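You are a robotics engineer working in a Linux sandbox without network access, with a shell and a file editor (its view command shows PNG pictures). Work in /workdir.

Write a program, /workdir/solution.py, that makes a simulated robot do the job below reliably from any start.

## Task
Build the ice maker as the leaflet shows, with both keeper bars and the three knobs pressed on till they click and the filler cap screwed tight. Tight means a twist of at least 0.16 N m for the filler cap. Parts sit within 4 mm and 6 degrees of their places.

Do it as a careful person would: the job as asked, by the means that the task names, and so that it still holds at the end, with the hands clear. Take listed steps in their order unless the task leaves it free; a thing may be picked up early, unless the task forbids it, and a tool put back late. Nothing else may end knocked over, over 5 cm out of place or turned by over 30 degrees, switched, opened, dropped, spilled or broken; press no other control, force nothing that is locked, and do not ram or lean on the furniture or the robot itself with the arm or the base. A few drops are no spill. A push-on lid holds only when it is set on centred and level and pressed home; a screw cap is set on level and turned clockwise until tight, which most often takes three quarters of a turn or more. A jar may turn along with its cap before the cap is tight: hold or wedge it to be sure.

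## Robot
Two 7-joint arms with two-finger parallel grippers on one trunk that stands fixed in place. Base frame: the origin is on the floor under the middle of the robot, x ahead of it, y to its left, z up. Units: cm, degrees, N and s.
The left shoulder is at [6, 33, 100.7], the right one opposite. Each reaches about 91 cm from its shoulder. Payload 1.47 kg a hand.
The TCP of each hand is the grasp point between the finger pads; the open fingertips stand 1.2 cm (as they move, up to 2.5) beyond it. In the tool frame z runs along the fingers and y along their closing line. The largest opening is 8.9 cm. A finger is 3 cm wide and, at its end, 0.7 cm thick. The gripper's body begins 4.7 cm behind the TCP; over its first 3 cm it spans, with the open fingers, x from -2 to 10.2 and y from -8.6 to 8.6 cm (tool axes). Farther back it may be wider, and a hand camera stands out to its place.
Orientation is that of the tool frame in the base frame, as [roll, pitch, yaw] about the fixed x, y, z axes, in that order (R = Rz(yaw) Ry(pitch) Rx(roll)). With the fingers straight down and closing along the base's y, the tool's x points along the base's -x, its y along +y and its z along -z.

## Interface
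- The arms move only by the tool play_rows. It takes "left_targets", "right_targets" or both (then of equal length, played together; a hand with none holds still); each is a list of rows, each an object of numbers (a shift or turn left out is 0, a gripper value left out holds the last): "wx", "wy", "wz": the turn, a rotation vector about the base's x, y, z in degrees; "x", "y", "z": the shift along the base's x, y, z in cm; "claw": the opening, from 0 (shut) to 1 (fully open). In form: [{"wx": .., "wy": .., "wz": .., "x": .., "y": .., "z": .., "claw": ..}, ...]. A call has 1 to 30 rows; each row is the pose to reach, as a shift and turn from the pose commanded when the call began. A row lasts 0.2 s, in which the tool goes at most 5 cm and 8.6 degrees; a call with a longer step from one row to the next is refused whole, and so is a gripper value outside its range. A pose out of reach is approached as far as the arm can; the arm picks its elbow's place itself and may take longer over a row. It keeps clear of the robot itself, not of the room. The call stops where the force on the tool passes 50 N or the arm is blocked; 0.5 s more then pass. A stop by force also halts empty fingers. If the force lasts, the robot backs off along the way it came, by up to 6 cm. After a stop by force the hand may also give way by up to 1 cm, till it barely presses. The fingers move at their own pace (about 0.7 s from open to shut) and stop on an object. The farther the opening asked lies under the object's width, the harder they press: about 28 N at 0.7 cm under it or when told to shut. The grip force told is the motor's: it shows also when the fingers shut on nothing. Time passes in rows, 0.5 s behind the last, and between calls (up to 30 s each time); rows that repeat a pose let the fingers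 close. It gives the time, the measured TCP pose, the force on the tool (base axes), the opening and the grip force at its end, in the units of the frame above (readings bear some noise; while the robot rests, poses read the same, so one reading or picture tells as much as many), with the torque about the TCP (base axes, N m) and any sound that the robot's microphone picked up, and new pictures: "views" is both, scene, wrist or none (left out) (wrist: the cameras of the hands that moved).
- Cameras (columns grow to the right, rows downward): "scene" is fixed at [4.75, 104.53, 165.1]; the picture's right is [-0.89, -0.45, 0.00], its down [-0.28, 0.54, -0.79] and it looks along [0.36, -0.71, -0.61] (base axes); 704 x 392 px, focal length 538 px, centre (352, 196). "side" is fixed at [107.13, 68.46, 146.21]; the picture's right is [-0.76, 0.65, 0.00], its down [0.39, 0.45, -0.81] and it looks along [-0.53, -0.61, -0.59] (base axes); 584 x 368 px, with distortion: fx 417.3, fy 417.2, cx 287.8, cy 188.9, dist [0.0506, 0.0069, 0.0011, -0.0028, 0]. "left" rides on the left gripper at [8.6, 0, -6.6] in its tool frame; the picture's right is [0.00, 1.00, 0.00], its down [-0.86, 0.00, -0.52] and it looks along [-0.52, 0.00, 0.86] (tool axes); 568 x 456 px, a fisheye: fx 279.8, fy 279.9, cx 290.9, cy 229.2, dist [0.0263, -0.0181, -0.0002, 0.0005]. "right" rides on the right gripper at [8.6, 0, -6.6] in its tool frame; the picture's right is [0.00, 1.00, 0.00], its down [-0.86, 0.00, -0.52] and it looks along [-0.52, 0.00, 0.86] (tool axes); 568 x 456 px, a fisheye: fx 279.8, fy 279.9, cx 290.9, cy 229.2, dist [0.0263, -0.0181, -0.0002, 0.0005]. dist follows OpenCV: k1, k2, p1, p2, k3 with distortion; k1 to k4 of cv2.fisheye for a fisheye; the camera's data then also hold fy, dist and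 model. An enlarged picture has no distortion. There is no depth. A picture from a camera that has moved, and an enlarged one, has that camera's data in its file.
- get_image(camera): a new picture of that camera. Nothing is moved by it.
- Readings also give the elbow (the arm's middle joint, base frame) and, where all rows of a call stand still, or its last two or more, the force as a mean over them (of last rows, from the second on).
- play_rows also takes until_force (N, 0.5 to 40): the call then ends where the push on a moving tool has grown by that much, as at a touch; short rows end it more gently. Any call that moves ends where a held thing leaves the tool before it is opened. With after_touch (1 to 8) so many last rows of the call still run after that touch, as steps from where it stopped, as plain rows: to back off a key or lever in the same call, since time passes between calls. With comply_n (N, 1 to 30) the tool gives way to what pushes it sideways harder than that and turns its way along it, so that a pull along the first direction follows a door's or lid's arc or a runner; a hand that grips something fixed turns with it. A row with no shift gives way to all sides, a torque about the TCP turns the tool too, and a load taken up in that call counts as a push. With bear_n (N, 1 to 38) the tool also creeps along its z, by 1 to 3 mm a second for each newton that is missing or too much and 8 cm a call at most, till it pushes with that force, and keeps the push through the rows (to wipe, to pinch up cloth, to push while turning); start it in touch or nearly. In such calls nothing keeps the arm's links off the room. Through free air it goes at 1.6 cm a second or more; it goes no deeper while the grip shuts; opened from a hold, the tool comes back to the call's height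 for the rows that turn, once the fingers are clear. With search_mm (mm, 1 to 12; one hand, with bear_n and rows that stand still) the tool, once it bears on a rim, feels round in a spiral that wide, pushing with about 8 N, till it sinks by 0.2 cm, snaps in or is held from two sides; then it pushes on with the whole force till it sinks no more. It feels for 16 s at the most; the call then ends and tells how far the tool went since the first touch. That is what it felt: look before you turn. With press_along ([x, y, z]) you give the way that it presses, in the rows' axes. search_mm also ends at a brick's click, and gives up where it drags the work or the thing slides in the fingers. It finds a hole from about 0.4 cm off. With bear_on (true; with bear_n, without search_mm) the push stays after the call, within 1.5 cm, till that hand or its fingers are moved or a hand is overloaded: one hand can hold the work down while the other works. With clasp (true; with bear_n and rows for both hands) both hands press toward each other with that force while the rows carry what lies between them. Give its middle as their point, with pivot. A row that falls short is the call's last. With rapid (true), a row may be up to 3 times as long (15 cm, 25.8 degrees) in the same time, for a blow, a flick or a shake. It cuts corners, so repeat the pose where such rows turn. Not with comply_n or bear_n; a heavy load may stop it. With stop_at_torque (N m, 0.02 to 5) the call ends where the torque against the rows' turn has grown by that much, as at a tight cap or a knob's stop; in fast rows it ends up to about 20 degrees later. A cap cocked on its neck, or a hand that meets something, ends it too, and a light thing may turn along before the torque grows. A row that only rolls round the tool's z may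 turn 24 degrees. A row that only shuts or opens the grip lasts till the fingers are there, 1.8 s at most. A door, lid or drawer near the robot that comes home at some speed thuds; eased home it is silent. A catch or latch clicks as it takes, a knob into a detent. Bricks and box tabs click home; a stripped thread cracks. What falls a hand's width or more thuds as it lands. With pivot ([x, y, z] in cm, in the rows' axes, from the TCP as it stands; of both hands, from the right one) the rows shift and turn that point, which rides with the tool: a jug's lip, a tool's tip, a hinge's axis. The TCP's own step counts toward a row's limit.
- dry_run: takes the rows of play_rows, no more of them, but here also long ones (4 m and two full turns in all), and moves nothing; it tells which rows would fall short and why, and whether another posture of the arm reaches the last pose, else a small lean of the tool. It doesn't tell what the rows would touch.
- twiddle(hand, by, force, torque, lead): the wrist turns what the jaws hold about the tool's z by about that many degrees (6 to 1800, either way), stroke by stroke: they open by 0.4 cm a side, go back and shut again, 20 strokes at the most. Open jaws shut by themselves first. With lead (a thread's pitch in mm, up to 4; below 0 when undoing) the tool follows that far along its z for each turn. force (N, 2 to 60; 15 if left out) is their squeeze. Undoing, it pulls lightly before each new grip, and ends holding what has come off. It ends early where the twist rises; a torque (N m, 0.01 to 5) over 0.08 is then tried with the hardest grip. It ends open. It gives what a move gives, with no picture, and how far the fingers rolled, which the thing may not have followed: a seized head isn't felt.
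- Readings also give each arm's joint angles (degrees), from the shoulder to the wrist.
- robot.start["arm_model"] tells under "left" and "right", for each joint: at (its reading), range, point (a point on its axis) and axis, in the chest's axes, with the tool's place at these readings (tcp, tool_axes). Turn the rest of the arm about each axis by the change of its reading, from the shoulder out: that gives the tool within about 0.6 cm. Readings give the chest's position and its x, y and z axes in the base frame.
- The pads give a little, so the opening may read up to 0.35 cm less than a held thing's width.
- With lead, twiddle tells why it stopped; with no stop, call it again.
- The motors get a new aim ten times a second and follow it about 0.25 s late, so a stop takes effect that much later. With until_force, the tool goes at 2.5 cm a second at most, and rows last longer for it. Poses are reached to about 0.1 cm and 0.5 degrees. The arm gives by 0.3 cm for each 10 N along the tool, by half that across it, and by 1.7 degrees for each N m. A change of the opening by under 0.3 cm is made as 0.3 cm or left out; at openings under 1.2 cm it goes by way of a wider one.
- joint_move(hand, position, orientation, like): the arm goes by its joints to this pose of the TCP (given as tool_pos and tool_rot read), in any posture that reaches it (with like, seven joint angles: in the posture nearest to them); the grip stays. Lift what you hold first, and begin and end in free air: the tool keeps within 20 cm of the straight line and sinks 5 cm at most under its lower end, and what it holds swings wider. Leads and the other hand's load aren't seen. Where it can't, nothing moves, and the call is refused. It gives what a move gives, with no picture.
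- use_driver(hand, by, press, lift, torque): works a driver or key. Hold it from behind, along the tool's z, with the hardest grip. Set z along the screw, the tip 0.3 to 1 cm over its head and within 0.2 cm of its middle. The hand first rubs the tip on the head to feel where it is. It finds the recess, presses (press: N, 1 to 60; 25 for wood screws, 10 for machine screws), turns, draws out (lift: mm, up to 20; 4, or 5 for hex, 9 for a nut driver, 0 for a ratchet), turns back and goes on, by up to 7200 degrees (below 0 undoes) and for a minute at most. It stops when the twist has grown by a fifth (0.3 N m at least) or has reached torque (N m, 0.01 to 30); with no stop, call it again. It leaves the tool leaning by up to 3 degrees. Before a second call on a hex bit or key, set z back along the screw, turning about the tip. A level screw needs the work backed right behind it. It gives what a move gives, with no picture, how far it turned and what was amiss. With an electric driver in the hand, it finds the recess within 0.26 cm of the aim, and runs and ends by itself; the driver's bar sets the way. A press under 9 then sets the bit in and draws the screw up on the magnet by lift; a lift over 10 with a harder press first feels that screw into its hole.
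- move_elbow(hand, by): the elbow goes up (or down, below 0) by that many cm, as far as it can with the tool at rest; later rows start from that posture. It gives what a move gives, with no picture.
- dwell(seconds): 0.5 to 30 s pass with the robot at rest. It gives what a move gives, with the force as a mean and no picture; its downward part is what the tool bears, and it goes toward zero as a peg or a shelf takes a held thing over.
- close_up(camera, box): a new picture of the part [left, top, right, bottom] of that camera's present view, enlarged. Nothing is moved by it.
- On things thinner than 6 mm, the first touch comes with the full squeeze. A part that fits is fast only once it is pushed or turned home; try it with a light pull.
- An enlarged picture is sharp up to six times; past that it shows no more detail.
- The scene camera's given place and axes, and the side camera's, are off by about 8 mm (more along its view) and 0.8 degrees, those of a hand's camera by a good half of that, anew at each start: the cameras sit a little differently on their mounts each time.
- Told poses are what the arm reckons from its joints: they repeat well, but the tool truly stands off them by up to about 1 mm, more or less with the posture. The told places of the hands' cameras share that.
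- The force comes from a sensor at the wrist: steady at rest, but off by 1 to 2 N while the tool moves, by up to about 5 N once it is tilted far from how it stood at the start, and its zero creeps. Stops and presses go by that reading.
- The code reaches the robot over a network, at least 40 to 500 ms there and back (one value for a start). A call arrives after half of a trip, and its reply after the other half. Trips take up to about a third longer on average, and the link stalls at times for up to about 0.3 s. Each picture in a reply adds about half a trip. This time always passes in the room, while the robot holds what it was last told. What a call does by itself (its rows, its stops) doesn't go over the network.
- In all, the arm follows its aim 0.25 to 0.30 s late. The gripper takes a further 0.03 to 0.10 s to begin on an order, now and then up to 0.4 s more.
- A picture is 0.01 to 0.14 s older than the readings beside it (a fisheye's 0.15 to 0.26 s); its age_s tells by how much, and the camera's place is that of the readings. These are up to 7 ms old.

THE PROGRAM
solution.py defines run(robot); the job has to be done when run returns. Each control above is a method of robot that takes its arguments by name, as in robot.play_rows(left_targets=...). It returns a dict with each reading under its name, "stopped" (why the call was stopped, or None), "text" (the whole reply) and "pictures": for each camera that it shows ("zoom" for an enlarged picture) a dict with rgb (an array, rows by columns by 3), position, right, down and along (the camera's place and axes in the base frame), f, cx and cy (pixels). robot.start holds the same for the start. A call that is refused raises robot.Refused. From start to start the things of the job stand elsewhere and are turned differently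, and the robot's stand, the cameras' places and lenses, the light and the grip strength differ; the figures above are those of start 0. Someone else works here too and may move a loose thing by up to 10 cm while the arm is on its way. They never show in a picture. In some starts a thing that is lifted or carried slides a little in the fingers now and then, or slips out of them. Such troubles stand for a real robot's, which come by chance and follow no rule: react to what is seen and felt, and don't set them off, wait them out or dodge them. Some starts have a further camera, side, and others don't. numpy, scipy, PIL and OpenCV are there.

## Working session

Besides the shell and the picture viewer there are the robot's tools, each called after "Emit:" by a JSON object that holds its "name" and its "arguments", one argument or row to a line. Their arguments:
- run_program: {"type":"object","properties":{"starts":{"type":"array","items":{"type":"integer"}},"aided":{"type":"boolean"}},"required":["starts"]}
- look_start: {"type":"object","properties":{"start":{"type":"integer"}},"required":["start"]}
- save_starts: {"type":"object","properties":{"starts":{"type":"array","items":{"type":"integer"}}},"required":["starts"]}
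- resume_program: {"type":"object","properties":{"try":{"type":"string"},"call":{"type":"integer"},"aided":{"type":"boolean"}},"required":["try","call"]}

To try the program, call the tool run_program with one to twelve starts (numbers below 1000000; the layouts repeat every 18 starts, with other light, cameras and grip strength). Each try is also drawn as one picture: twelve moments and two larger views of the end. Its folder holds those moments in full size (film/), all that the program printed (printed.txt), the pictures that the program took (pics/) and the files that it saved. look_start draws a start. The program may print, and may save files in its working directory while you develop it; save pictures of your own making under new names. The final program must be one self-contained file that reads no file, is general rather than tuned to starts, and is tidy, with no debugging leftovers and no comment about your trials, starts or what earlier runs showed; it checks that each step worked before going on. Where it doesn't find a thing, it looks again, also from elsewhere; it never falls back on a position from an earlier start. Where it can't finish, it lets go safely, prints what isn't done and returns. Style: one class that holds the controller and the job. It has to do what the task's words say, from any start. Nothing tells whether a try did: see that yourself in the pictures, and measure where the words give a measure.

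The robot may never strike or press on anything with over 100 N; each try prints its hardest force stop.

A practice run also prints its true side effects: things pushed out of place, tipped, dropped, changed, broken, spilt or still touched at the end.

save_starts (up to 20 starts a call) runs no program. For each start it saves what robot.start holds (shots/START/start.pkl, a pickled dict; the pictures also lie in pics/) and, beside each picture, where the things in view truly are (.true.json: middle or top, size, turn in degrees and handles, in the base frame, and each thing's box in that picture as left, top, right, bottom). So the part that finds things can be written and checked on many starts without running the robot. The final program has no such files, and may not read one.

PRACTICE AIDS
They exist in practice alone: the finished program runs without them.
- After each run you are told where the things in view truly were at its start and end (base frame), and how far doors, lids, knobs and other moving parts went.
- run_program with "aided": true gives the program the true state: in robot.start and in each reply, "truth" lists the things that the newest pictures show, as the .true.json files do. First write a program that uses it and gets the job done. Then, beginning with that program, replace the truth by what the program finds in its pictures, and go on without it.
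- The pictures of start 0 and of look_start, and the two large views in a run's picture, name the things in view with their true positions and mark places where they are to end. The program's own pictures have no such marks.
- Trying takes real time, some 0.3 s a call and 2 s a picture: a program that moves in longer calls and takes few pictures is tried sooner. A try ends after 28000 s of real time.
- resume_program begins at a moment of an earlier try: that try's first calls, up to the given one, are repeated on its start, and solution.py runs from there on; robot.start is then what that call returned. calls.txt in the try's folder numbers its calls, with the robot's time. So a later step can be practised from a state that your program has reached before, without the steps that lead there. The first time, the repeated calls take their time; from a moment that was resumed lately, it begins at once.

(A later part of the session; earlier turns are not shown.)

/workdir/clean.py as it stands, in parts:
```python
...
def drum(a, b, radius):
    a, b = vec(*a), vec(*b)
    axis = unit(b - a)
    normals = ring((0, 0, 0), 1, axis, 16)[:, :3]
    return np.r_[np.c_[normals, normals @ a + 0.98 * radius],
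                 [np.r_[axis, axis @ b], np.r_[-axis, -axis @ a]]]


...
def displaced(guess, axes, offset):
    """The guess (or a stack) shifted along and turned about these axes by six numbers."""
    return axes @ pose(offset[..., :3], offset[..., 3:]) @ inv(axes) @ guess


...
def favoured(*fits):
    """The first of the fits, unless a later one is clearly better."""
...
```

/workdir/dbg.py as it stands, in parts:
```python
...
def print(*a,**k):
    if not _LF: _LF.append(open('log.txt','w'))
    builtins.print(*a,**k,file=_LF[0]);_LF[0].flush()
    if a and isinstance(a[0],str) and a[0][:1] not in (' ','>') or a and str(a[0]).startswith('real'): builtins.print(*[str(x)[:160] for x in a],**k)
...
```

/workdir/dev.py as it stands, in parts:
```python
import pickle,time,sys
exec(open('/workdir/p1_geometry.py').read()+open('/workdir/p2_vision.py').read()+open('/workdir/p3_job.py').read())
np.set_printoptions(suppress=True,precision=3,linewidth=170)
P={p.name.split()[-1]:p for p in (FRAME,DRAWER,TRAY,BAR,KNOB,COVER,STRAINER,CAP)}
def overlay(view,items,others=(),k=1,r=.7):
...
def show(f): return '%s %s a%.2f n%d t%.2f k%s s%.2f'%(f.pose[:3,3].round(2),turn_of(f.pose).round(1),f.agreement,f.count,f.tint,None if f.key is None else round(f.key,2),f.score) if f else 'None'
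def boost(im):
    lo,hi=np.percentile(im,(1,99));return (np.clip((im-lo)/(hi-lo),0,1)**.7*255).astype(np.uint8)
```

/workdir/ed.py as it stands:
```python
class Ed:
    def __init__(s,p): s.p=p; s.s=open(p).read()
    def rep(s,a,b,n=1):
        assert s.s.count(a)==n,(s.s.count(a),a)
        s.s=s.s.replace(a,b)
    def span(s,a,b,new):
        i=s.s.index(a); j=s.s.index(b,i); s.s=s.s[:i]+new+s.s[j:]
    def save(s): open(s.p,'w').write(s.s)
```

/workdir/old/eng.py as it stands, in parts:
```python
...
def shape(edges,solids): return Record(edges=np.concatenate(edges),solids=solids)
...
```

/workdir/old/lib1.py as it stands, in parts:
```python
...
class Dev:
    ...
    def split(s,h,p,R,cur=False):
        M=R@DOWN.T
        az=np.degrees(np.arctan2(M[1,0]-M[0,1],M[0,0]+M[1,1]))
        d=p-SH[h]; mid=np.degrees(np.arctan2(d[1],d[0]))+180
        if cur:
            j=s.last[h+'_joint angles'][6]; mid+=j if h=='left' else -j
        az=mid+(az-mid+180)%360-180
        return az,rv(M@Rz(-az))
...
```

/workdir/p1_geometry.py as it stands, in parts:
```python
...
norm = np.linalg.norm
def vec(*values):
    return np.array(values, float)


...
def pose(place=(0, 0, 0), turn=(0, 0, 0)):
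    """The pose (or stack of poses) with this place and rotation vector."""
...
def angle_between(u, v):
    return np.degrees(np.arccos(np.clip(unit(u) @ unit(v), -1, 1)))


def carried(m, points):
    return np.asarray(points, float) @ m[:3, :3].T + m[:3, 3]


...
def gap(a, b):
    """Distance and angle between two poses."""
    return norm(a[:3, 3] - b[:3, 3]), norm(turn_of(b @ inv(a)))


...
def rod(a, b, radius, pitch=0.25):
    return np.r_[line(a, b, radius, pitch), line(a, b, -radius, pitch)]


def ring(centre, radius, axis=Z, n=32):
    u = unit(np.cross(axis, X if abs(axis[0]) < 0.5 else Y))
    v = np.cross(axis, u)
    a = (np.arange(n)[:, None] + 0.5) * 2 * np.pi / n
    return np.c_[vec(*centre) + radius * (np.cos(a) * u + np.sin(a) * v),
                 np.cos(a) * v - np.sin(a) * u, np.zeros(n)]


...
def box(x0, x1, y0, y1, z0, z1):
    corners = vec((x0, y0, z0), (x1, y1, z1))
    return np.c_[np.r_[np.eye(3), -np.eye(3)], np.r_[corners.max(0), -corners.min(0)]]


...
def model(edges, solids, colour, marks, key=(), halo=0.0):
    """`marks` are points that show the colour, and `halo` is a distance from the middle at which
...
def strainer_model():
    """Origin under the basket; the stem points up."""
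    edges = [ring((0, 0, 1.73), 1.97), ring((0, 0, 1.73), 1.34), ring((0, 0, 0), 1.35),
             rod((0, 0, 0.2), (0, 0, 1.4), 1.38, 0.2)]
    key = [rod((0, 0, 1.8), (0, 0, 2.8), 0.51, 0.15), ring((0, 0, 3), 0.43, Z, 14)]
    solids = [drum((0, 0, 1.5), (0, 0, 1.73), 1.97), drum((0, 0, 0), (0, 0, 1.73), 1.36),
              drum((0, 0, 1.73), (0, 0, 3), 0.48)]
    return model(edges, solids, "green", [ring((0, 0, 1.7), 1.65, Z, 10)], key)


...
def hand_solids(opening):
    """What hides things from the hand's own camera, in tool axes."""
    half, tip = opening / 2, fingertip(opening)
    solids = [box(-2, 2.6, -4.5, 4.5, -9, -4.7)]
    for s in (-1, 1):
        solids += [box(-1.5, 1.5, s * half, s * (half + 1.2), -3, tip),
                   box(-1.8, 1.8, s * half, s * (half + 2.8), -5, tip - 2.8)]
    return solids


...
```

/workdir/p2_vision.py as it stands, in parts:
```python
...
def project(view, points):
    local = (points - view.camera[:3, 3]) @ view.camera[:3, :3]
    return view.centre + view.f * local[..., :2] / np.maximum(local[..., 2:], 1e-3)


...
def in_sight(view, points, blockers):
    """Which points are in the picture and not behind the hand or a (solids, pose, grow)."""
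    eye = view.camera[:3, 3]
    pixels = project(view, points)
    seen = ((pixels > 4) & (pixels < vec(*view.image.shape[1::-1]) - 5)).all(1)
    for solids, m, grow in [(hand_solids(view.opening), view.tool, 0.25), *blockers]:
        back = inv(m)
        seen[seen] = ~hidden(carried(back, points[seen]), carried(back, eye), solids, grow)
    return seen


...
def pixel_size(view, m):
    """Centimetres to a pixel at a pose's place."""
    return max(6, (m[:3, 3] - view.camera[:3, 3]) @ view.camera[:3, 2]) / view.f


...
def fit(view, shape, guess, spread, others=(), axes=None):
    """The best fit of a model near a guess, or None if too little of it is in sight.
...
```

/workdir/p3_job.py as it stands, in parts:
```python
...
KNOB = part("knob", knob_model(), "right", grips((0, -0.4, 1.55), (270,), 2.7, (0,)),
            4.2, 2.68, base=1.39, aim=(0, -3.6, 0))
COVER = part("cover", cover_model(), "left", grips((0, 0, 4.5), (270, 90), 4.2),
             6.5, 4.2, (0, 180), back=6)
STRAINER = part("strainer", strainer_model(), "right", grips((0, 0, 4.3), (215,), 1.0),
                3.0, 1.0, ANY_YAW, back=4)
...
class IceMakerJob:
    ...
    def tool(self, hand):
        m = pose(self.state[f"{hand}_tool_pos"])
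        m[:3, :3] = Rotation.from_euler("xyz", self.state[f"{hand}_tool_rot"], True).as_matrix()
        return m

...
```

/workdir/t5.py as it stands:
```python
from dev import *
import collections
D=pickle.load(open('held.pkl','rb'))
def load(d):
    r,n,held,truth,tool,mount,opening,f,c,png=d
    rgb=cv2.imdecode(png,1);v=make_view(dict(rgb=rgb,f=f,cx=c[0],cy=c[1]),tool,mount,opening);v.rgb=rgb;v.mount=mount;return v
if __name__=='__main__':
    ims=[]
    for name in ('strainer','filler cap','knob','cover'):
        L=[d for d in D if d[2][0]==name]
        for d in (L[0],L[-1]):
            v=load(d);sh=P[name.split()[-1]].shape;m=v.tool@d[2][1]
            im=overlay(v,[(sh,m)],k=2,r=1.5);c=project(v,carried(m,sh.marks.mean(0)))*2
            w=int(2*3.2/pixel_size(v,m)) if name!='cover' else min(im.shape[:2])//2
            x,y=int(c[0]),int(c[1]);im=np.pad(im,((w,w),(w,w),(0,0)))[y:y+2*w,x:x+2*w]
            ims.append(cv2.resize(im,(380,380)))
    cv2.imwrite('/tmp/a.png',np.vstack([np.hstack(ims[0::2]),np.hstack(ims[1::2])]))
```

View /tmp/a.png

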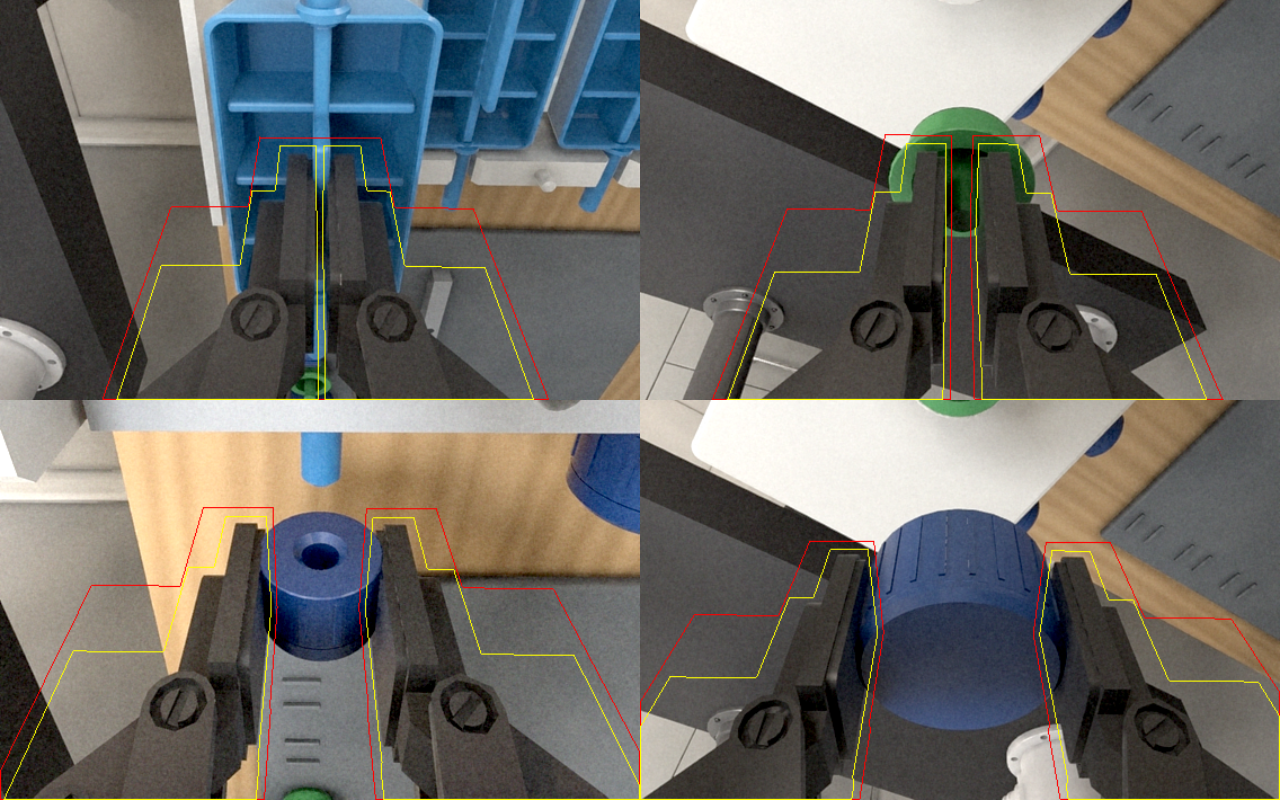

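```bash
cd /workdir && python - <<'EOF'
from ed import Ed
e=Ed('p1_geometry.py')
e.rep('''        solids += [box(-1.5, 1.5, s * half, s * (half + 1.2), -3, tip),
                   box(-1.8, 1.8, s * half, s * (half + 2.8), -5, tip - 2.8)]''','''        solids += [box(-1.5, 1.5, s * half, s * (half + 0.75), -3, tip),
                   box(-1.5, 1.5, s * half, s * (half + 1.3), -3, tip - 1.8),
                   box(-1.8, 1.8, s * half, s * (half + 2.8), -5, tip - 4)]''')
e.save()
e=Ed('p2_vision.py')
e.rep('view.tool, 0.25), *blockers]','view.tool, 0.12), *blockers]')
e.save()
EOF
cat > t7.py <<'EOF'
from t5 import *
L=[d for d in D if d[2][0]=='strainer']
ims=[]
def sm(rb=1.35,rt=1.38):
    edges = [ring((0, 0, 1.73), 1.97,Z,64), ring((0, 0, 1.73), 1.34,Z,48), ring((0, 0, 0), rb,Z,48),rod((0, 0, 0.2), (0, 0, 1.4), rt, 0.15)]
    key = [rod((0, 0, 1.8), (0, 0, 2.8), 0.51, 0.15), ring((0, 0, 3), 0.43, Z, 16)]
    return model(edges, STRAINER.shape.solids, "green", [ring((0, 0, 1.7), 1.65, Z, 10)], key)
for d in L:
    t=[t for t in d[3] if 'strainer' in t['name']][0]
    m=d[4]@d[2][1];print(d[0],d[1],'prior centre - truth',carried(m,(0,0,1.5))-t['centre'],t['tilt'],round(angle_between(m[:3,2],Z),1))
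for d in [L[0],L[1],L[2],L[3]]:
    v=load(d);m=v.tool@d[2][1];sh=sm()
    f=fit(v,sh,m,(.05,.04,.05,.3,.3,.3),axes=v.tool@pose(2*Z));print(show(f))
    v.rgb=boost(v.rgb.astype(float))
    im=overlay(v,[(sh,f.pose)],k=4,r=1.5);c=project(v,carried(m,(0,0,1.7)))*4
    w=int(4*2.3/pixel_size(v,m));x,y=int(c[0]),int(c[1]);im=np.pad(im,((w,w),(w,w),(0,0)))[y:y+2*w,x:x+2*w]
    ims.append(cv2.resize(im,(500,500)))
cv2.imwrite('/tmp/a.png',np.vstack([np.hstack(ims[:2]),np.hstack(ims[2:])]))
EOF
python t7.py
```

```text
018_start15 50 prior centre - truth [-0.154  0.044 -0.041] 2 0.3
018_start15 51 prior centre - truth [-0.24  -0.032 -0.183] 4 0.4
019_start22 46 prior centre - truth [ 0.026 -0.029  0.043] 0 0.1
019_start22 47 prior centre - truth [-0.113 -0.097 -0.228] 4 0.2
019_start27 46 prior centre - truth [ 0.034 -0.002  0.087] 2 0.2
019_start27 47 prior centre - truth [ 0.096  0.034 -0.1  ] 5 0.4
019_start28 53 prior centre - truth [-0.086  0.036  0.024] 1 0.0
019_start28 54 prior centre - truth [0.114 0.05  0.13 ] 4 0.1
019_start30 46 prior centre - truth [-0.035 -0.07   0.021] 0 0.2
019_start30 47 prior centre - truth [-0.111 -0.143 -0.195] 3 0.4
019_start30 48 prior centre - truth [0.235 0.109 0.192] 16 0.1
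019_start30 49 prior centre - truth [0.166 0.044 0.226] 15 0.4
019_start30 50 prior centre - truth [0.419 0.282 0.447] 15 0.3
019_start30 51 prior centre - truth [-0.066 -0.113 -0.129] 18 0.2
019_start30 52 prior centre - truth [-0.258 -0.23  -0.298] 22 0.1
019_start30 56 prior centre - truth [ 0.012 -0.014  0.136] 0 0.3
019_start30 57 prior centre - truth [-0.063 -0.068 -0.212] 3 0.3
[41.   14.13 93.68] [ 0.4 -0.5  3.6] a0.56 n66 t1.00 k0.64 s0.79
[40.9  14.07 93.73] [ 0.2 -0.6  3.6] a0.78 n68 t1.00 k1.0 s1.07
[49.12  9.09 93.77] [ 0.2 -0.3 -0.7] a0.61 n64 t1.00 k0.6 s0.88
[49.08  8.99 93.66] [-0.3 -0.  -0.7] a0.88 n66 t1.00 k1.0 s1.16
```

View /tmp/a.png

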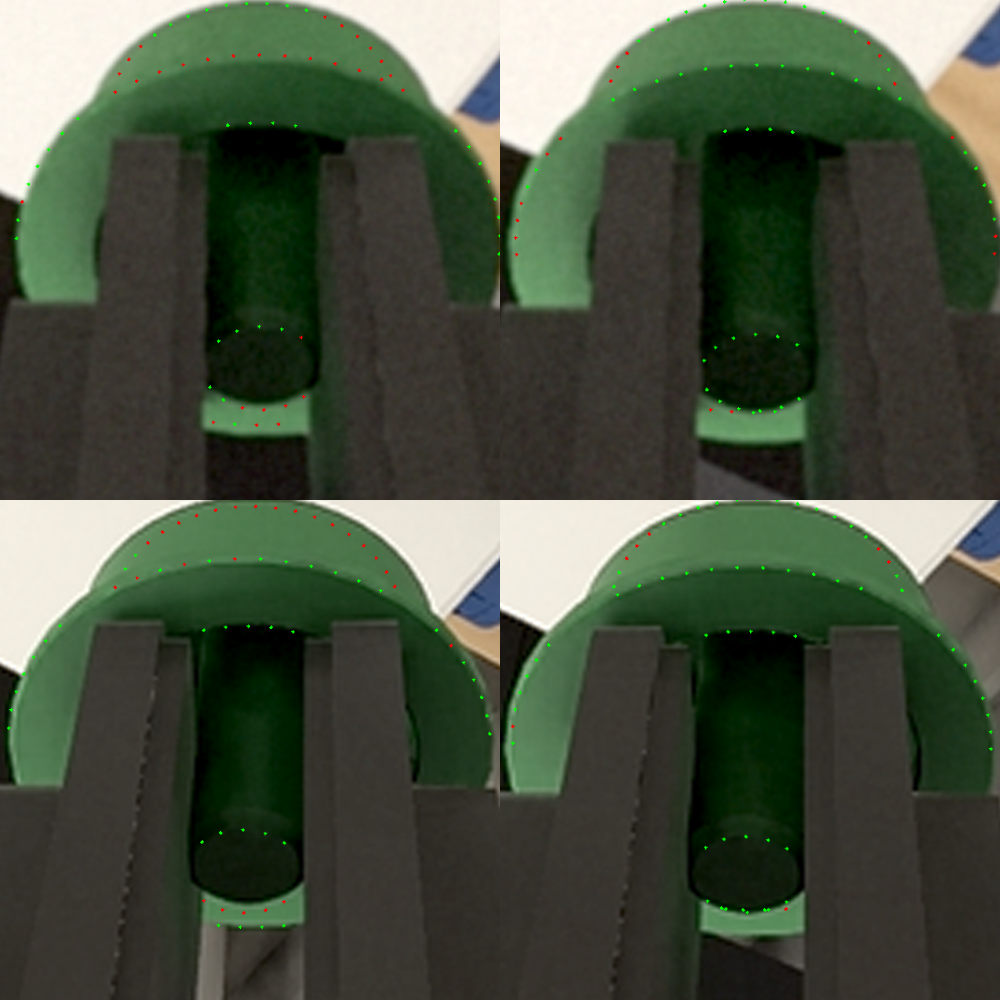

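```bash
cd /workdir && cat > t7.py <<'EOF'
from t5 import *
L=[d for d in D if d[2][0]=='strainer' and (d[0][-2:],d[1]) in (('22',46),('30',46),('30',56),('28',53))]
def sm(rb,zb=0,rs=.43,zs=3,zf=1.5):
    edges = [ring((0, 0, 1.73), 1.97,Z,64), ring((0, 0, 1.73), 1.34,Z,48), ring((0, 0, zb), rb,Z,48)]
    key = [rod((0, 0, 1.8), (0, 0, 2.8), 0.51, 0.15), ring((0, 0, zs), rs, Z, 16)]
    solids = [drum((0, 0, zf), (0, 0, 1.73), 1.97), drum((0, 0, zb), (0, 0, 1.73), rb),drum((0, 0, 1.73), (0, 0, zs), 0.48)]
    return model(edges, solids, "green", [ring((0, 0, 1.7), 1.65, Z, 10)], key)
V=[(load(d),d[4]@d[2][1]) for d in L]
for zb in (0,.1,.2):
  for rb in (1.4,1.45,1.5,1.55,1.6):
    sh=sm(rb,zb);o=[]
    for v,m in V:
        f=fit(v,sh,m,(.15,.04,.15,.3,3,.3),axes=v.tool@pose(2*Z));o.append(np.r_[f.agreement,f.offset[[0,2,4]]])
    print(zb,rb,np.mean(o,0),np.std(o,0))
EOF
python t7.py
```

```text
0 1.4 [ 0.845 -0.056  0.093  3.206] [0.084 0.101 0.107 1.044]
0 1.45 [ 0.835 -0.042  0.048  1.434] [0.043 0.102 0.105 0.738]
0 1.5 [ 0.832 -0.047  0.036  0.277] [0.058 0.079 0.065 0.264]
0 1.55 [ 0.833 -0.074  0.066 -1.129] [0.063 0.106 0.066 0.705]
0 1.6 [ 0.852 -0.095  0.082 -2.762] [0.054 0.128 0.133 0.613]
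0.1 1.4 [ 0.868 -0.066  0.136  4.809] [0.067 0.063 0.062 0.413]
0.1 1.45 [ 0.867 -0.043  0.08   3.335] [0.071 0.112 0.122 0.914]
0.1 1.5 [ 0.844  0.037 -0.063  1.349] [0.048 0.028 0.036 0.202]
0.1 1.55 [ 0.897 -0.08   0.086  0.495] [0.031 0.113 0.108 0.687]
0.1 1.6 [ 0.89  -0.129  0.15  -1.297] [0.022 0.135 0.108 0.787]
0.2 1.4 [ 0.876 -0.007  0.085  5.136] [0.022 0.055 0.084 2.9  ]
0.2 1.45 [ 0.893 -0.039  0.11   5.078] [0.049 0.041 0.044 0.655]
0.2 1.5 [ 0.908 -0.047  0.092  3.636] [0.048 0.099 0.101 0.798]
0.2 1.55 [ 0.893  0.048 -0.072  1.35 ] [0.018 0.021 0.038 0.342]
0.2 1.6 [ 0.914 -0.085  0.093  0.284] [0.015 0.12  0.114 0.85 ]
```

```bash
cd /workdir && python - <<'EOF'
from ed import Ed
e=Ed('p1_geometry.py')
e.span('''    edges = [ring((0, 0, 1.73), 1.97), ring''','''    return model(edges, solids, "green"''','''    edges = [ring((0, 0, 1.73), 1.97, Z, 64), ring((0, 0, 1.73), 1.34, Z, 40),
             ring((0, 0, 0.1), 1.55, Z, 48), rod((0, 0, 0.3), (0, 0, 1.4), 1.55, 0.15)]
    key = [rod((0, 0, 1.8), (0, 0, 2.8), 0.51, 0.15), ring((0, 0, 3), 0.43, Z, 16)]
    solids = [drum((0, 0, 1.5), (0, 0, 1.73), 1.97), drum((0, 0, 0.1), (0, 0, 1.73), 1.55),
              drum((0, 0, 1.73), (0, 0, 3), 0.48)]
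''')
e.save()
EOF
cat > t8.py <<'EOF'
from t5 import *
import collections
CEN={'tray':None}
def mh(view,part,m,mode):
    spin=lambda t: t/2 if part is COVER else 0.4
    fits=[fit(view, part.shape, m,(slide, 0.04, slide, 0.5, turn, spin(turn)), axes=view.tool @ pose(2 * Z)) for slide, turn in ((0.05, 1), (0.25, 3), (0.7, 10))]
    if mode:
        for f in filter(None,fits): f.score-=0.3*f.tint+0.1*(f.key or 0)
    return favoured(*fits)
rng=np.random.default_rng(1);seen=set();R=collections.defaultdict(list)
for d in D:
    part=P[d[2][0].split()[-1]]
    if len(sys.argv)>1 and part.name.split()[-1] not in sys.argv[1:]: continue
    if d[0]=='019_start30' and 47<=d[1]<=52 or len(R[part.name])>=16: continue
    v=load(d);m=v.tool@d[2][1];ax=v.tool@pose(2*Z)
    base=mh(v,part,m,1);row=[]
    t=min((t for t in d[3] if t['name'].split()[-1]==part.name.split()[-1]),key=lambda t:norm(t['centre']-m[:3,3]))
    for k in range(3):
        off=vec(rng.normal()*.3,0,-abs(rng.normal())*.5,0,rng.normal()*4,rng.normal()*2*(part is COVER))
        f=mh(v,part,displaced(base.pose,ax,off),1);row.append(gap(f.pose,base.pose))
    row=np.array(row);R[part.name].append(row)
    c=carried(base.pose,(part.shape.edges[:,:3].min(0)+part.shape.edges[:,:3].max(0))/2)
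    print(d[0],d[1],part.name[:8],'off',base.offset[[0,2,4,5]].round(2),'a%.2f n%d'%(base.agreement,base.count),'err',(c-t['centre']).round(2),'pert',row[:,0].round(2),row[:,1].round(1))
EOF
python t8.py strainer cap cover | sed 's/  */ /g'
```

```text
018_start11 47 cover off [ 0.13 -0.12 0.11 0.04] a0.76 n348 err [-0.03 0.06 -0.06] pert [0.01 0. 0. ] [0.1 0.1 0. ]
018_start15 47 cover off [ 0.04 -0.01 0.2 -0.41] a0.89 n341 err [ 0.05 -0.05 0. ] pert [0.01 0.01 0.01] [0. 0. 0.]
018_start15 50 strainer off [-0.05 -0.04 -0.54 -0. ] a0.84 n63 err [-0.16 -0.04 0.05] pert [0.02 0.02 0.01] [0.4 0.4 0.4]
018_start15 51 strainer off [-0.02 0. -3.47 0.01] a0.91 n66 err [-0.29 -0.11 -0.12] pert [0.37 0.26 0.08] [1. 1.3 0.9]
018_start15 54 filler c off [-0.06 0.02 0.14 -0. ] a0.92 n102 err [ 0.01 0.02 -0. ] pert [0.01 0.01 0.01] [0.1 0.1 0. ]
018_start9 43 cover off [-0. 0.01 0.07 0.03] a0.90 n346 err [ 0.05 -0.03 -0.09] pert [0.02 0.02 0.02] [0.1 0.1 0.1]
019_start22 43 cover off [ 0.07 -0.03 0.06 0.03] a0.90 n345 err [-0.05 -0.04 -0.07] pert [0.01 0.01 0.01] [0. 0. 0.]
019_start22 46 strainer off [-0.04 -0.02 0.49 -0. ] a0.92 n62 err [-0.01 -0.04 0.11] pert [0. 0.01 0. ] [0.1 0.1 0.1]
019_start22 47 strainer off [-0.04 0.02 -3.09 -0. ] a0.94 n62 err [-0.19 -0.15 -0.18] pert [0.19 0.2 0.21] [1.1 1.1 1.1]
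019_start22 50 filler c off [-0.06 0.01 0.14 0. ] a0.93 n116 err [-0.01 -0.02 -0.07] pert [0. 0.01 0.01] [0. 0.1 0.1]
019_start27 43 cover off [-0.03 0.1 -0.04 -0.03] a0.82 n343 err [-0.02 0.02 -0.03] pert [0.02 0.01 0.02] [0.1 0.1 0.1]
019_start27 46 strainer off [-0.04 0.07 -0.68 0.09] a0.90 n69 err [ 0.01 -0.04 0.06] pert [0.04 0.04 0.04] [0.8 0.8 0.8]
019_start27 47 strainer off [ 0.02 -0.07 -3.61 0.13] a0.91 n69 err [ 0.04 -0.02 0.03] pert [0.02 0.03 0.02] [0.7 0.6 0.7]
019_start27 52 filler c off [-0.01 0. -0.06 -0.05] a0.86 n138 err [-0.02 -0.1 -0.04] pert [0.04 0. 0. ] [0.5 0. 0. ]
019_start28 50 cover off [ 0.04 0.03 0.08 -0.08] a0.86 n344 err [ 0.05 0.02 -0. ] pert [0.01 0.01 0.01] [0.1 0.1 0.1]
019_start28 53 strainer off [ 0.07 -0.02 0.1 0. ] a0.91 n69 err [-0.04 0.08 0.1 ] pert [0.1 0.12 0.03] [0.5 0.5 0.2]
019_start28 54 strainer off [-0.01 -0.01 -4.42 0.01] a0.91 n69 err [ 0.04 -0. 0.17] pert [0.01 0. 0.01] [0.1 0.1 0.1]
019_start28 57 filler c off [-0.05 -0. 0.21 0.09] a0.96 n138 err [-0.03 0.07 0.05] pert [0.07 0.01 0.01] [0.7 0.1 0.1]
019_start30 43 cover off [-0.01 0.48 -0.06 -2.39] a0.90 n343 err [-0.1 0.05 -0.01] pert [0.01 0.01 0.01] [0. 0.1 0.1]
019_start30 46 strainer off [-0.25 0.25 1.66 -0. ] a0.91 n66 err [-0.2 -0.22 -0.18] pert [0.02 0.01 0.02] [0.1 0.1 0.1]
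019_start30 56 strainer off [-0.05 0.04 0.07 0. ] a0.81 n70 err [-0.02 -0.06 0.14] pert [0.01 0.16 0.14] [0.1 0.3 0.3]
019_start30 57 strainer off [ 0.09 -0.15 -3.71 -0.01] a0.83 n72 err [-0.03 -0.07 -0. ] pert [0. 0. 0.01] [0.1 0.1 0.1]
019_start30 60 filler c off [-0.06 -0. -0.04 0. ] a0.91 n101 err [ 0.01 -0.07 -0.04] pert [0. 0. 0.] [0. 0. 0.1]
```

```bash
cd /workdir && python t8.py knob tray bar drawer | sed 's/  */ /g'
```

```text
017_start0 10 drawer off [-0.15 0.1 0.52 0.19] a0.77 n345 err [-0.07 0.09 0.48] pert [0.14 0.11 0.03] [0.6 0.9 0.1]
017_start0 21 tray off [-0.02 0.04 -0.05 0.54] a0.96 n211 err [ 0.02 -0.14 -0.2 ] pert [0.01 0.01 0.02] [0.2 0.2 0.3]
017_start0 24 tray off [0.08 0.02 0.05 0.58] a0.89 n245 err [ 0. -0.18 -0.13] pert [0.01 0.02 0.01] [0.1 0.2 0.1]
017_start0 27 tray off [ 0.02 0.02 -0.12 0.5 ] a0.88 n245 err [ 0.05 -0.18 -0.16] pert [0.01 0. 0. ] [0.1 0.1 0. ]
017_start0 30 keeper b off [ 0.02 -0.02 -0.18 0.19] a0.99 n143 err [-0.06 -0.16 0.04] pert [0.01 0.01 0.02] [0.6 0.6 0.7]
017_start0 32 keeper b off [ 0.01 -0.04 0.01 0.59] a0.96 n191 err [-0.03 -0.11 -0.02] pert [0.01 0.01 0.16] [0.5 0.5 3.1]
017_start0 34 knob off [-0. -0.1 0.15 0.44] a0.82 n55 err [ 0.06 -0.17 0.17] pert [0.03 0.05 0.08] [0.2 0.2 0.3]
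017_start0 38 knob off [ 0.21 -0.1 36.39 0.06] a0.55 n47 err [ 0.06 -0.38 0.24] pert [0.04 0.08 0.05] [0.1 0.1 2.6]
017_start0 41 knob off [-0.02 0.04 -0.46 0.02] a0.46 n57 err [-0.03 -0.27 -0.01] pert [0.05 0.04 0.04] [6.1 0.6 0.7]
017_start0 42 knob off [ -1.59 1.54 -24.03 0.33] a0.79 n86 err [-0.23 -2.93 -2.45] pert [0.05 0.02 0.05] [0.7 0.3 0.6]
017_start0 45 knob off [-1.12 0.9 -5.22 0. ] a0.49 n61 err [-0.1 -1.27 -0.82] pert [0.01 0.01 0.02] [0. 0.1 0.1]
017_start0 46 knob off [-1.16 0.96 -1.73 0.01] a0.43 n60 err [-0.09 -1.37 -0.87] pert [0.04 0.05 0.05] [3.5 3.5 3.5]
017_start12 10 drawer off [ 0. -0.04 0.16 0.1 ] a0.91 n348 err [-0. 0.04 0.2 ] pert [0.01 0.01 0.01] [0. 0. 0.]
017_start12 23 tray off [-0.01 0.05 -0.57 0.21] a0.83 n237 err [-0.01 0.02 -0.09] pert [0.01 0.01 0.01] [0.1 0.1 0.1]
017_start12 29 tray off [-0.01 0.03 0.29 0.06] a0.84 n241 err [-0.06 0. -0.06] pert [0. 0.01 0.02] [0.1 0.2 0.2]
017_start12 33 tray off [ 0.01 -0. 0.25 0.32] a0.82 n240 err [-0.01 -0.01 -0.11] pert [0. 0.01 0. ] [0. 0.2 0. ]
017_start12 38 keeper b off [-0.06 0.02 -0.37 0.57] a0.98 n152 err [-0.11 -0. -0.09] pert [0.01 0.01 0.31] [0.4 0.4 1.6]
017_start12 41 keeper b off [-0.05 0. -0.27 0.15] a0.95 n152 err [-0.09 0.02 -0.04] pert [0.02 0.01 0.01] [0.4 0.4 0.4]
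017_start12 45 knob off [ 0.08 -0.05 -0.39 0.13] a0.90 n60 err [ 0.01 -0.03 0.05] pert [0.01 0.02 0.01] [0.1 1.6 1.5]
017_start12 49 knob off [-0.01 0.08 0.82 0.05] a0.42 n60 err [-0.06 0.12 0.06] pert [1.32 1.31 1.09] [10.8 13.4 4.5]
017_start12 50 knob off [-0.97 0.77 -3.79 0.03] a0.51 n59 err [ 0.02 -0.88 -0.63] pert [0.05 0.04 0.04] [0.2 0.2 0.2]
017_start12 53 knob off [-0.91 0.67 -4.06 0. ] a0.53 n59 err [-0.06 -0.87 -0.61] pert [0.01 0.03 0.01] [0. 0. 0.2]
017_start7 11 drawer off [-0.02 -0.04 0.38 0.45] a0.84 n358 err [0.01 0.07 0.19] pert [0.42 0.21 0.42] [1.1 1.7 1.1]
017_start7 22 tray off [-0.03 -0. -0.21 -0.01] a0.82 n245 err [-0.04 0. -0.02] pert [0.01 0. 0.01] [0.1 0.1 0.1]
017_start7 25 tray off [ 0.02 -0.05 -0.14 -0.13] a0.79 n249 err [-0.05 0.07 -0.04] pert [0.02 0.02 0.1 ] [0.1 0.1 1. ]
017_start7 28 tray off [-0.02 0. 0.15 0.01] a0.78 n249 err [-0.03 0.08 -0.03] pert [0.01 0.12 0.16] [0.1 1.3 1. ]
017_start7 31 keeper b off [ 0.02 0. -0.1 0.01] a0.92 n132 err [-0.02 0.02 0.08] pert [0.01 0. 0.01] [0. 0.1 0.1]
017_start7 33 keeper b off [ 0.01 -0.01 -0.28 0.02] a0.89 n131 err [-0.1 0.04 0.03] pert [0. 0. 0.] [0. 0. 0.]
017_start7 35 knob off [ 0.06 -0.05 -0.5 0.06] a0.84 n57 err [ 0. 0.1 -0.04] pert [0.01 0.01 0.01] [0.1 0.2 0.1]
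017_start7 39 knob off [-1.05 0.6 -7.2 0.02] a0.47 n62 err [-0. -0.99 -0.72] pert [0.13 0.33 0.08] [2.6 2.3 2.8]
017_start7 44 knob off [-1.61 -0.06 1.61 0.32] a0.50 n56 err [-0.02 -1.48 0.31] pert [0.02 0.11 0.19] [0.6 1.2 6.2]
018_start11 12 drawer off [ 0.04 0.01 -0.05 0.01] a0.74 n372 err [-0.05 -0.05 0.16] pert [0.34 0.34 0.35] [0.3 0.3 0.3]
018_start11 23 tray off [ 0.01 -0.01 -0.6 0.54] a0.90 n225 err [ 0.01 -0.07 0.02] pert [0.01 0.02 0.02] [0.2 0.2 0.4]
018_start11 26 tray off [ 0.04 -0.05 -0.28 0.12] a0.82 n238 err [-0.07 -0.01 -0.01] pert [0.01 0.01 0.01] [0.1 0.1 0.1]
018_start11 29 tray off [-0. -0.06 -0.24 0.1 ] a0.80 n242 err [-0.01 -0.03 -0.02] pert [0.14 0.03 0.14] [1.2 0.3 1.4]
018_start11 32 keeper b off [-0. -0.02 -0.12 0.27] a0.99 n125 err [0. 0.05 0.11] pert [0.01 0.07 0.07] [0.1 0.1 0.1]
018_start11 36 keeper b off [-0.04 0.1 -0.83 -0.18] a0.96 n125 err [-0.08 0.03 0.13] pert [0.01 0.01 0.01] [0.1 0. 0.1]
018_start11 38 knob off [-0.01 -0.04 1.62 -0.16] a0.82 n56 err [-0.02 -0.06 0.12] pert [0.17 0.02 0.11] [0.3 0.2 2.4]
018_start11 41 knob off [-0.04 -0.08 1.33 -0.13] a0.84 n56 err [ 0.02 -0.03 0.1 ] pert [0.02 0.03 0.01] [0.1 0.2 0.1]
018_start11 44 knob off [-0.03 -0.12 -0.48 0.06] a0.82 n60 err [ 0.05 -0.06 0.12] pert [0.02 0.09 0.09] [1.9 1.8 2. ]
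018_start15 10 drawer off [-0.01 -0.02 0.31 0.15] a0.65 n296 err [ 0.02 -0.03 0.19] pert [0.05 0.78 0.14] [0.5 0.7 0.8]
018_start15 21 tray off [-0.02 0.03 -0.12 0.36] a0.87 n226 err [-0.08 0.02 -0.11] pert [0.01 0.01 0.01] [0.2 0.2 0.2]
018_start15 24 tray off [ 0.01 0.03 -0.17 -0.01] a0.84 n235 err [-0.01 -0. -0.13] pert [0. 0. 0.] [0.1 0.1 0.1]
018_start15 27 tray off [-0.01 0. -0.13 0.22] a0.88 n224 err [-0.03 -0.05 -0.11] pert [0.01 0.01 0.04] [0.1 0.1 0.5]
018_start15 30 keeper b off [-0.01 -0. 0.06 -0.01] a0.95 n156 err [-0.16 0.02 0.01] pert [0.01 0.07 0.07] [0.6 0.5 0.5]
018_start15 32 keeper b off [-0.02 -0.02 0.01 -0.09] a0.98 n152 err [-0.11 -0.06 0.05] pert [0.02 0.01 0.02] [0.6 0.5 0.6]
018_start9 10 drawer off [-0.04 -0.01 0.24 0.1 ] a0.80 n373 err [0.03 0.01 0.17] pert [0.37 0.12 0.07] [0.2 0.8 0.5]
018_start9 21 tray off [-0.04 0.07 -0. 0.12] a0.97 n209 err [-0.03 0.06 -0.09] pert [0.03 0.02 0.01] [0.5 0.3 0. ]
018_start9 30 keeper b off [ 0.1 0.05 -0.33 -0.09] a0.99 n117 err [-0.04 0.07 -0.01] pert [0.01 0.01 0.01] [0.2 0.2 0.2]
018_start9 32 keeper b off [-0.01 0.03 -0.36 -0.04] a0.98 n127 err [ 0.03 -0.03 -0.04] pert [0. 0. 0.] [0. 0. 0.]
019_start22 10 drawer off [-0.01 -0.02 0.17 0.28] a0.82 n343 err [ 0.03 -0.02 0.05] pert [0.14 0.17 0.24] [0.4 0.2 0.4]
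019_start22 30 keeper b off [-0.03 0.26 -0.32 0.07] a0.97 n156 err [-0.07 0.03 0.02] pert [0.23 0.23 0.01] [1.2 1.3 0.4]
019_start22 32 keeper b off [-0.01 0.02 -0.3 -0.29] a0.99 n154 err [-0.08 0.04 -0.02] pert [0.01 0.01 0.01] [0.3 0.3 0.3]
019_start27 10 drawer off [ 0. -0. 0.13 0.39] a0.68 n309 err [ 0.03 -0.01 0.04] pert [0.01 0.26 0.01] [0. 0.4 0. ]
019_start27 30 keeper b off [-0.04 0.11 -0.34 -0.32] a0.99 n143 err [-0.02 -0.07 -0.02] pert [0.02 0.02 0.02] [0.6 0.6 0.6]
019_start27 32 keeper b off [ 0.03 0.01 -0.27 0.25] a0.97 n153 err [ 0.06 -0.06 -0.02] pert [0.08 0.08 0.08] [0.4 0.4 0.4]
019_start28 17 drawer off [ 0.03 -0.01 0.15 0.13] a0.82 n380 err [ 0.1 -0.09 0.1 ] pert [0.04 0.16 0.04] [0.2 0.6 0.2]
019_start30 10 drawer off [0.39 0.23 0.31 0.31] a0.81 n333 err [-0.02 -0.03 -0.02] pert [0.29 0.28 0.26] [0.5 0.5 0.5]
```

```bash
cd /workdir && cat > t7.py <<'EOF'
from t5 import *
L=[d for d in D if d[2][0]=='strainer' and not (d[0]=='019_start30' and 48<=d[1]<=52)]
def sm(zf,rf,rb=1.55,zb=.1,rs=.43,zs=3):
    edges = [ring((0, 0, 1.73), 1.97,Z,64), ring((0, 0, 1.73), 1.34,Z,40), ring((0, 0, zb), rb,Z,48),rod((0, 0, 0.3), (0, 0, 1.4), rb, 0.15)]+([ring((0,0,zf),rf,Z,40)] if zf else [])
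    key = [rod((0, 0, 1.8), (0, 0, 2.8), 0.51, 0.15), ring((0, 0, zs), rs, Z, 16)]
    solids = [drum((0, 0, zf or 1.5), (0, 0, 1.73), 1.97), drum((0, 0, zb), (0, 0, 1.73), rb),drum((0, 0, 1.73), (0, 0, zs), 0.48)]
    return model(edges, solids, "green", [ring((0, 0, 1.7), 1.65, Z, 10)], key)
V=[(load(d),d[4]@d[2][1],[t for t in d[3] if 'strainer' in t['name']][0]) for d in L]
for kw in [dict(zf=0,rf=0),dict(zf=1.5,rf=1.97),dict(zf=1.55,rf=1.97),dict(zf=1.45,rf=1.97),dict(zf=1.5,rf=2.0),dict(zf=1.5,rf=1.97,zs=3.1),dict(zf=1.5,rf=1.97,zs=2.9),dict(zf=1.5,rf=1.97,rb=1.5,zb=0),dict(zf=1.5,rf=1.97,rs=.48)]:
    sh=sm(**kw);o=[]
    for v,m,t in V:
        f=fit(v,sh,m,(.25,.04,.25,.5,3,.4),axes=v.tool@pose(2*Z));e=(carried(f.pose,(0,0,1.5))-t['centre'])@v.tool[:3,:3]
        o.append(np.r_[f.agreement,e,angle_between(f.pose[:3,2],Z)-t['tilt']])
    print(kw,np.mean(o,0).round(2),np.std(o,0).round(2))
d=[d for d in D if d[0]=='017_start7' and d[1]==39][0];v=load(d);cv2.imwrite('/tmp/a.png',overlay(v,[(KNOB.shape,d[4]@d[2][1])]))
EOF
python t7.py
```

```text
{'zf': 0, 'rf': 0} [ 0.89 -0.12  0.01  0.07 -0.23] [0.03 0.12 0.05 0.13 0.85]
{'zf': 1.5, 'rf': 1.97} [ 0.83 -0.07  0.01 -0.02 -0.24] [0.05 0.08 0.05 0.1  0.72]
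{'zf': 1.55, 'rf': 1.97} [ 0.85 -0.09  0.01  0.02 -0.4 ] [0.05 0.11 0.05 0.12 0.71]
{'zf': 1.45, 'rf': 1.97} [ 0.81 -0.08  0.01 -0.01 -0.54] [0.03 0.09 0.05 0.12 1.07]
{'zf': 1.5, 'rf': 2.0} [ 0.8  -0.11  0.01  0.05 -0.33] [0.04 0.11 0.05 0.12 0.82]
{'zf': 1.5, 'rf': 1.97, 'zs': 3.1} [ 0.81 -0.06  0.01 -0.03 -0.05] [0.03 0.1  0.05 0.1  0.85]
{'zf': 1.5, 'rf': 1.97, 'zs': 2.9} [ 0.85 -0.06  0.01 -0.03 -0.29] [0.04 0.08 0.05 0.07 0.84]
{'zf': 1.5, 'rf': 1.97, 'rb': 1.5, 'zb': 0} [ 0.81 -0.07  0.01 -0.02 -0.26] [0.05 0.1  0.05 0.11 0.79]
{'zf': 1.5, 'rf': 1.97, 'rs': 0.48} [ 0.85 -0.07  0.01 -0.02 -0.34] [0.03 0.1  0.05 0.13 0.82]
```

View /tmp/a.png

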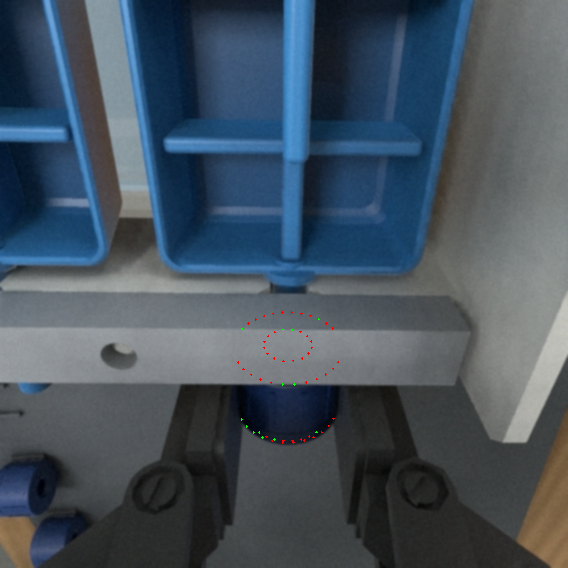

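```bash
cd /workdir && for r in 016_start12 017_start12; do echo == $r; grep -n -B2 -A9 -E "left the tool|no longer|left the" runs/$r/log.txt | grep -v -E "fit#|^--|> " | sed 's/q\[[^]]*\] e\[[^]]*\]//; s/play_ //; s/, /,/g; s/ T\[[^]]*\]//' | cut -c1-230 | head -42; done; grep -h -i "side effect" runs/017_start12/* 2>/dev/null | head -3
```

```text
== 016_start12
== 017_start12
202-   c116 r [59.29,-19.23,79.61] [180.0,-0.4,0.1] F[-0.2,0.0,-0.2] w2.48  t244 {'until_force': 5} 
203-   c117 r [59.29,-19.23,79.62] [180.0,-0.4,0.1] F[-0.3,0.4,0.0] w0.40  t246  
204:   c118 r [57.34,-13.64,92.84] [179.8,-0.3,19.7] F[0.1,0.0,-0.2] w0.00  t248  ['heard: thud','stopped in row 10 (right hand): the held thing left the tool; the commanded pose is now the measured one']
205:tray: stopped in row 10 (right hand): the held thing left the tool; the commanded pose is now the measured one
207-   c119 r [57.34,-13.65,92.84] [179.9,-0.3,19.7] F[0.3,0.1,0.1] w1.48  t249  
209-   c120 r [57.32,-13.65,98.02] [179.9,-0.4,19.6] F[-0.3,0.1,0.2] w1.48  t251  
210-   c121 joint r [37.74,8.14,97.93] [179.8,-19.9,0.0] F[-0.1,0.0,0.1] w1.48  t255  
211-   c122 r [37.79,8.09,96.92] [-179.9,-20.1,0.0] F[-0.1,-0.3,0.0] w8.88  t256  
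212-    truth#21 [('frame',[43.6,8.1,80.0],0.0,0),('drawer',[43.7,7.4,76.7],0.0,0)]
253-   c147 r [59.21,-36.77,79.57] [-179.7,-0.1,0.0] F[-0.1,0.0,0.2] w2.48  t298 {'until_force': 5} 
254-   c148 r [59.2,-36.76,79.57] [-179.7,-0.1,0.0] F[-0.3,0.2,0.2] w0.40  t300  
255:   c149 r [59.21,-36.72,89.66] [179.9,-0.2,0.0] F[-0.2,0.0,0.2] w0.00  t301  ['stopped in row 5 (right hand): the held thing left the tool; the commanded pose is now the measured one']
256:tray: stopped in row 5 (right hand): the held thing left the tool; the commanded pose is now the measured one
258-   c150 r [59.22,-36.73,89.65] [179.9,-0.1,0.0] F[-0.1,-0.2,-0.2] w1.48  t302  
260-   c151 r [59.19,-36.71,98.06] [179.8,-0.1,0.0] F[-0.4,0.0,-0.2] w1.48  t304  
261-   c152 joint r [37.75,8.17,98.0] [179.9,-19.9,0.2] F[-0.3,-0.2,0.0] w1.48  t308  
262-   c153 r [37.68,8.11,96.82] [-179.7,-20.1,-0.3] F[-0.1,0.1,-0.1] w8.88  t309  
263-    truth#26 [('frame',[43.6,8.1,80.0],0.0,0),('drawer',[43.7,7.4,76.7],0.0,0)]
265-   c155 r [37.73,8.16,98.02] [-179.6,-20.1,-0.3] F[-0.2,-0.2,0.0] w8.88  t311  
431-   c260 r [35.72,-16.27,77.73] [179.9,0.0,-0.3] F[0.1,-0.2,0.0] w4.16  t501 {'until_force': 5} 
432-   c261 r [35.73,-16.27,77.75] [179.9,0.0,-0.3] F[0.5,-0.1,0.1] w2.68  t503  
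433:   c262 r [49.63,-5.04,89.54] [-179.9,0.1,85.8] F[0.1,0.1,-0.2] w0.00  t508  ['heard: thud','stopped in row 21 (right hand): the held thing left the tool; the commanded pose is now the measured one']
434:knob: stopped in row 21 (right hand): the held thing left the tool; the commanded pose is now the measured one
436-   c263 r [49.64,-5.04,89.54] [-179.9,0.0,85.7] F[-0.1,-0.2,0.0] w1.48  t509  
438-   c264 r [49.59,-5.01,98.06] [-180.0,0.0,85.8] F[-0.1,-0.4,-0.3] w1.48  t510  
439-   c265 joint r [37.87,8.29,97.97] [-179.9,-20.2,-0.1] F[-0.2,0.0,0.0] w1.48  t513  
440-   c266 r [37.97,8.23,96.86] [179.7,-19.9,0.1] F[0.3,-0.1,0.0] w8.88  t514  
441-    truth#43 [('frame',[44.0,8.3,80.0],0.0,0),('drawer',[44.2,7.6,76.7],0.0,0)]grep: runs/016_start12/log.txt: No such file or directory
```

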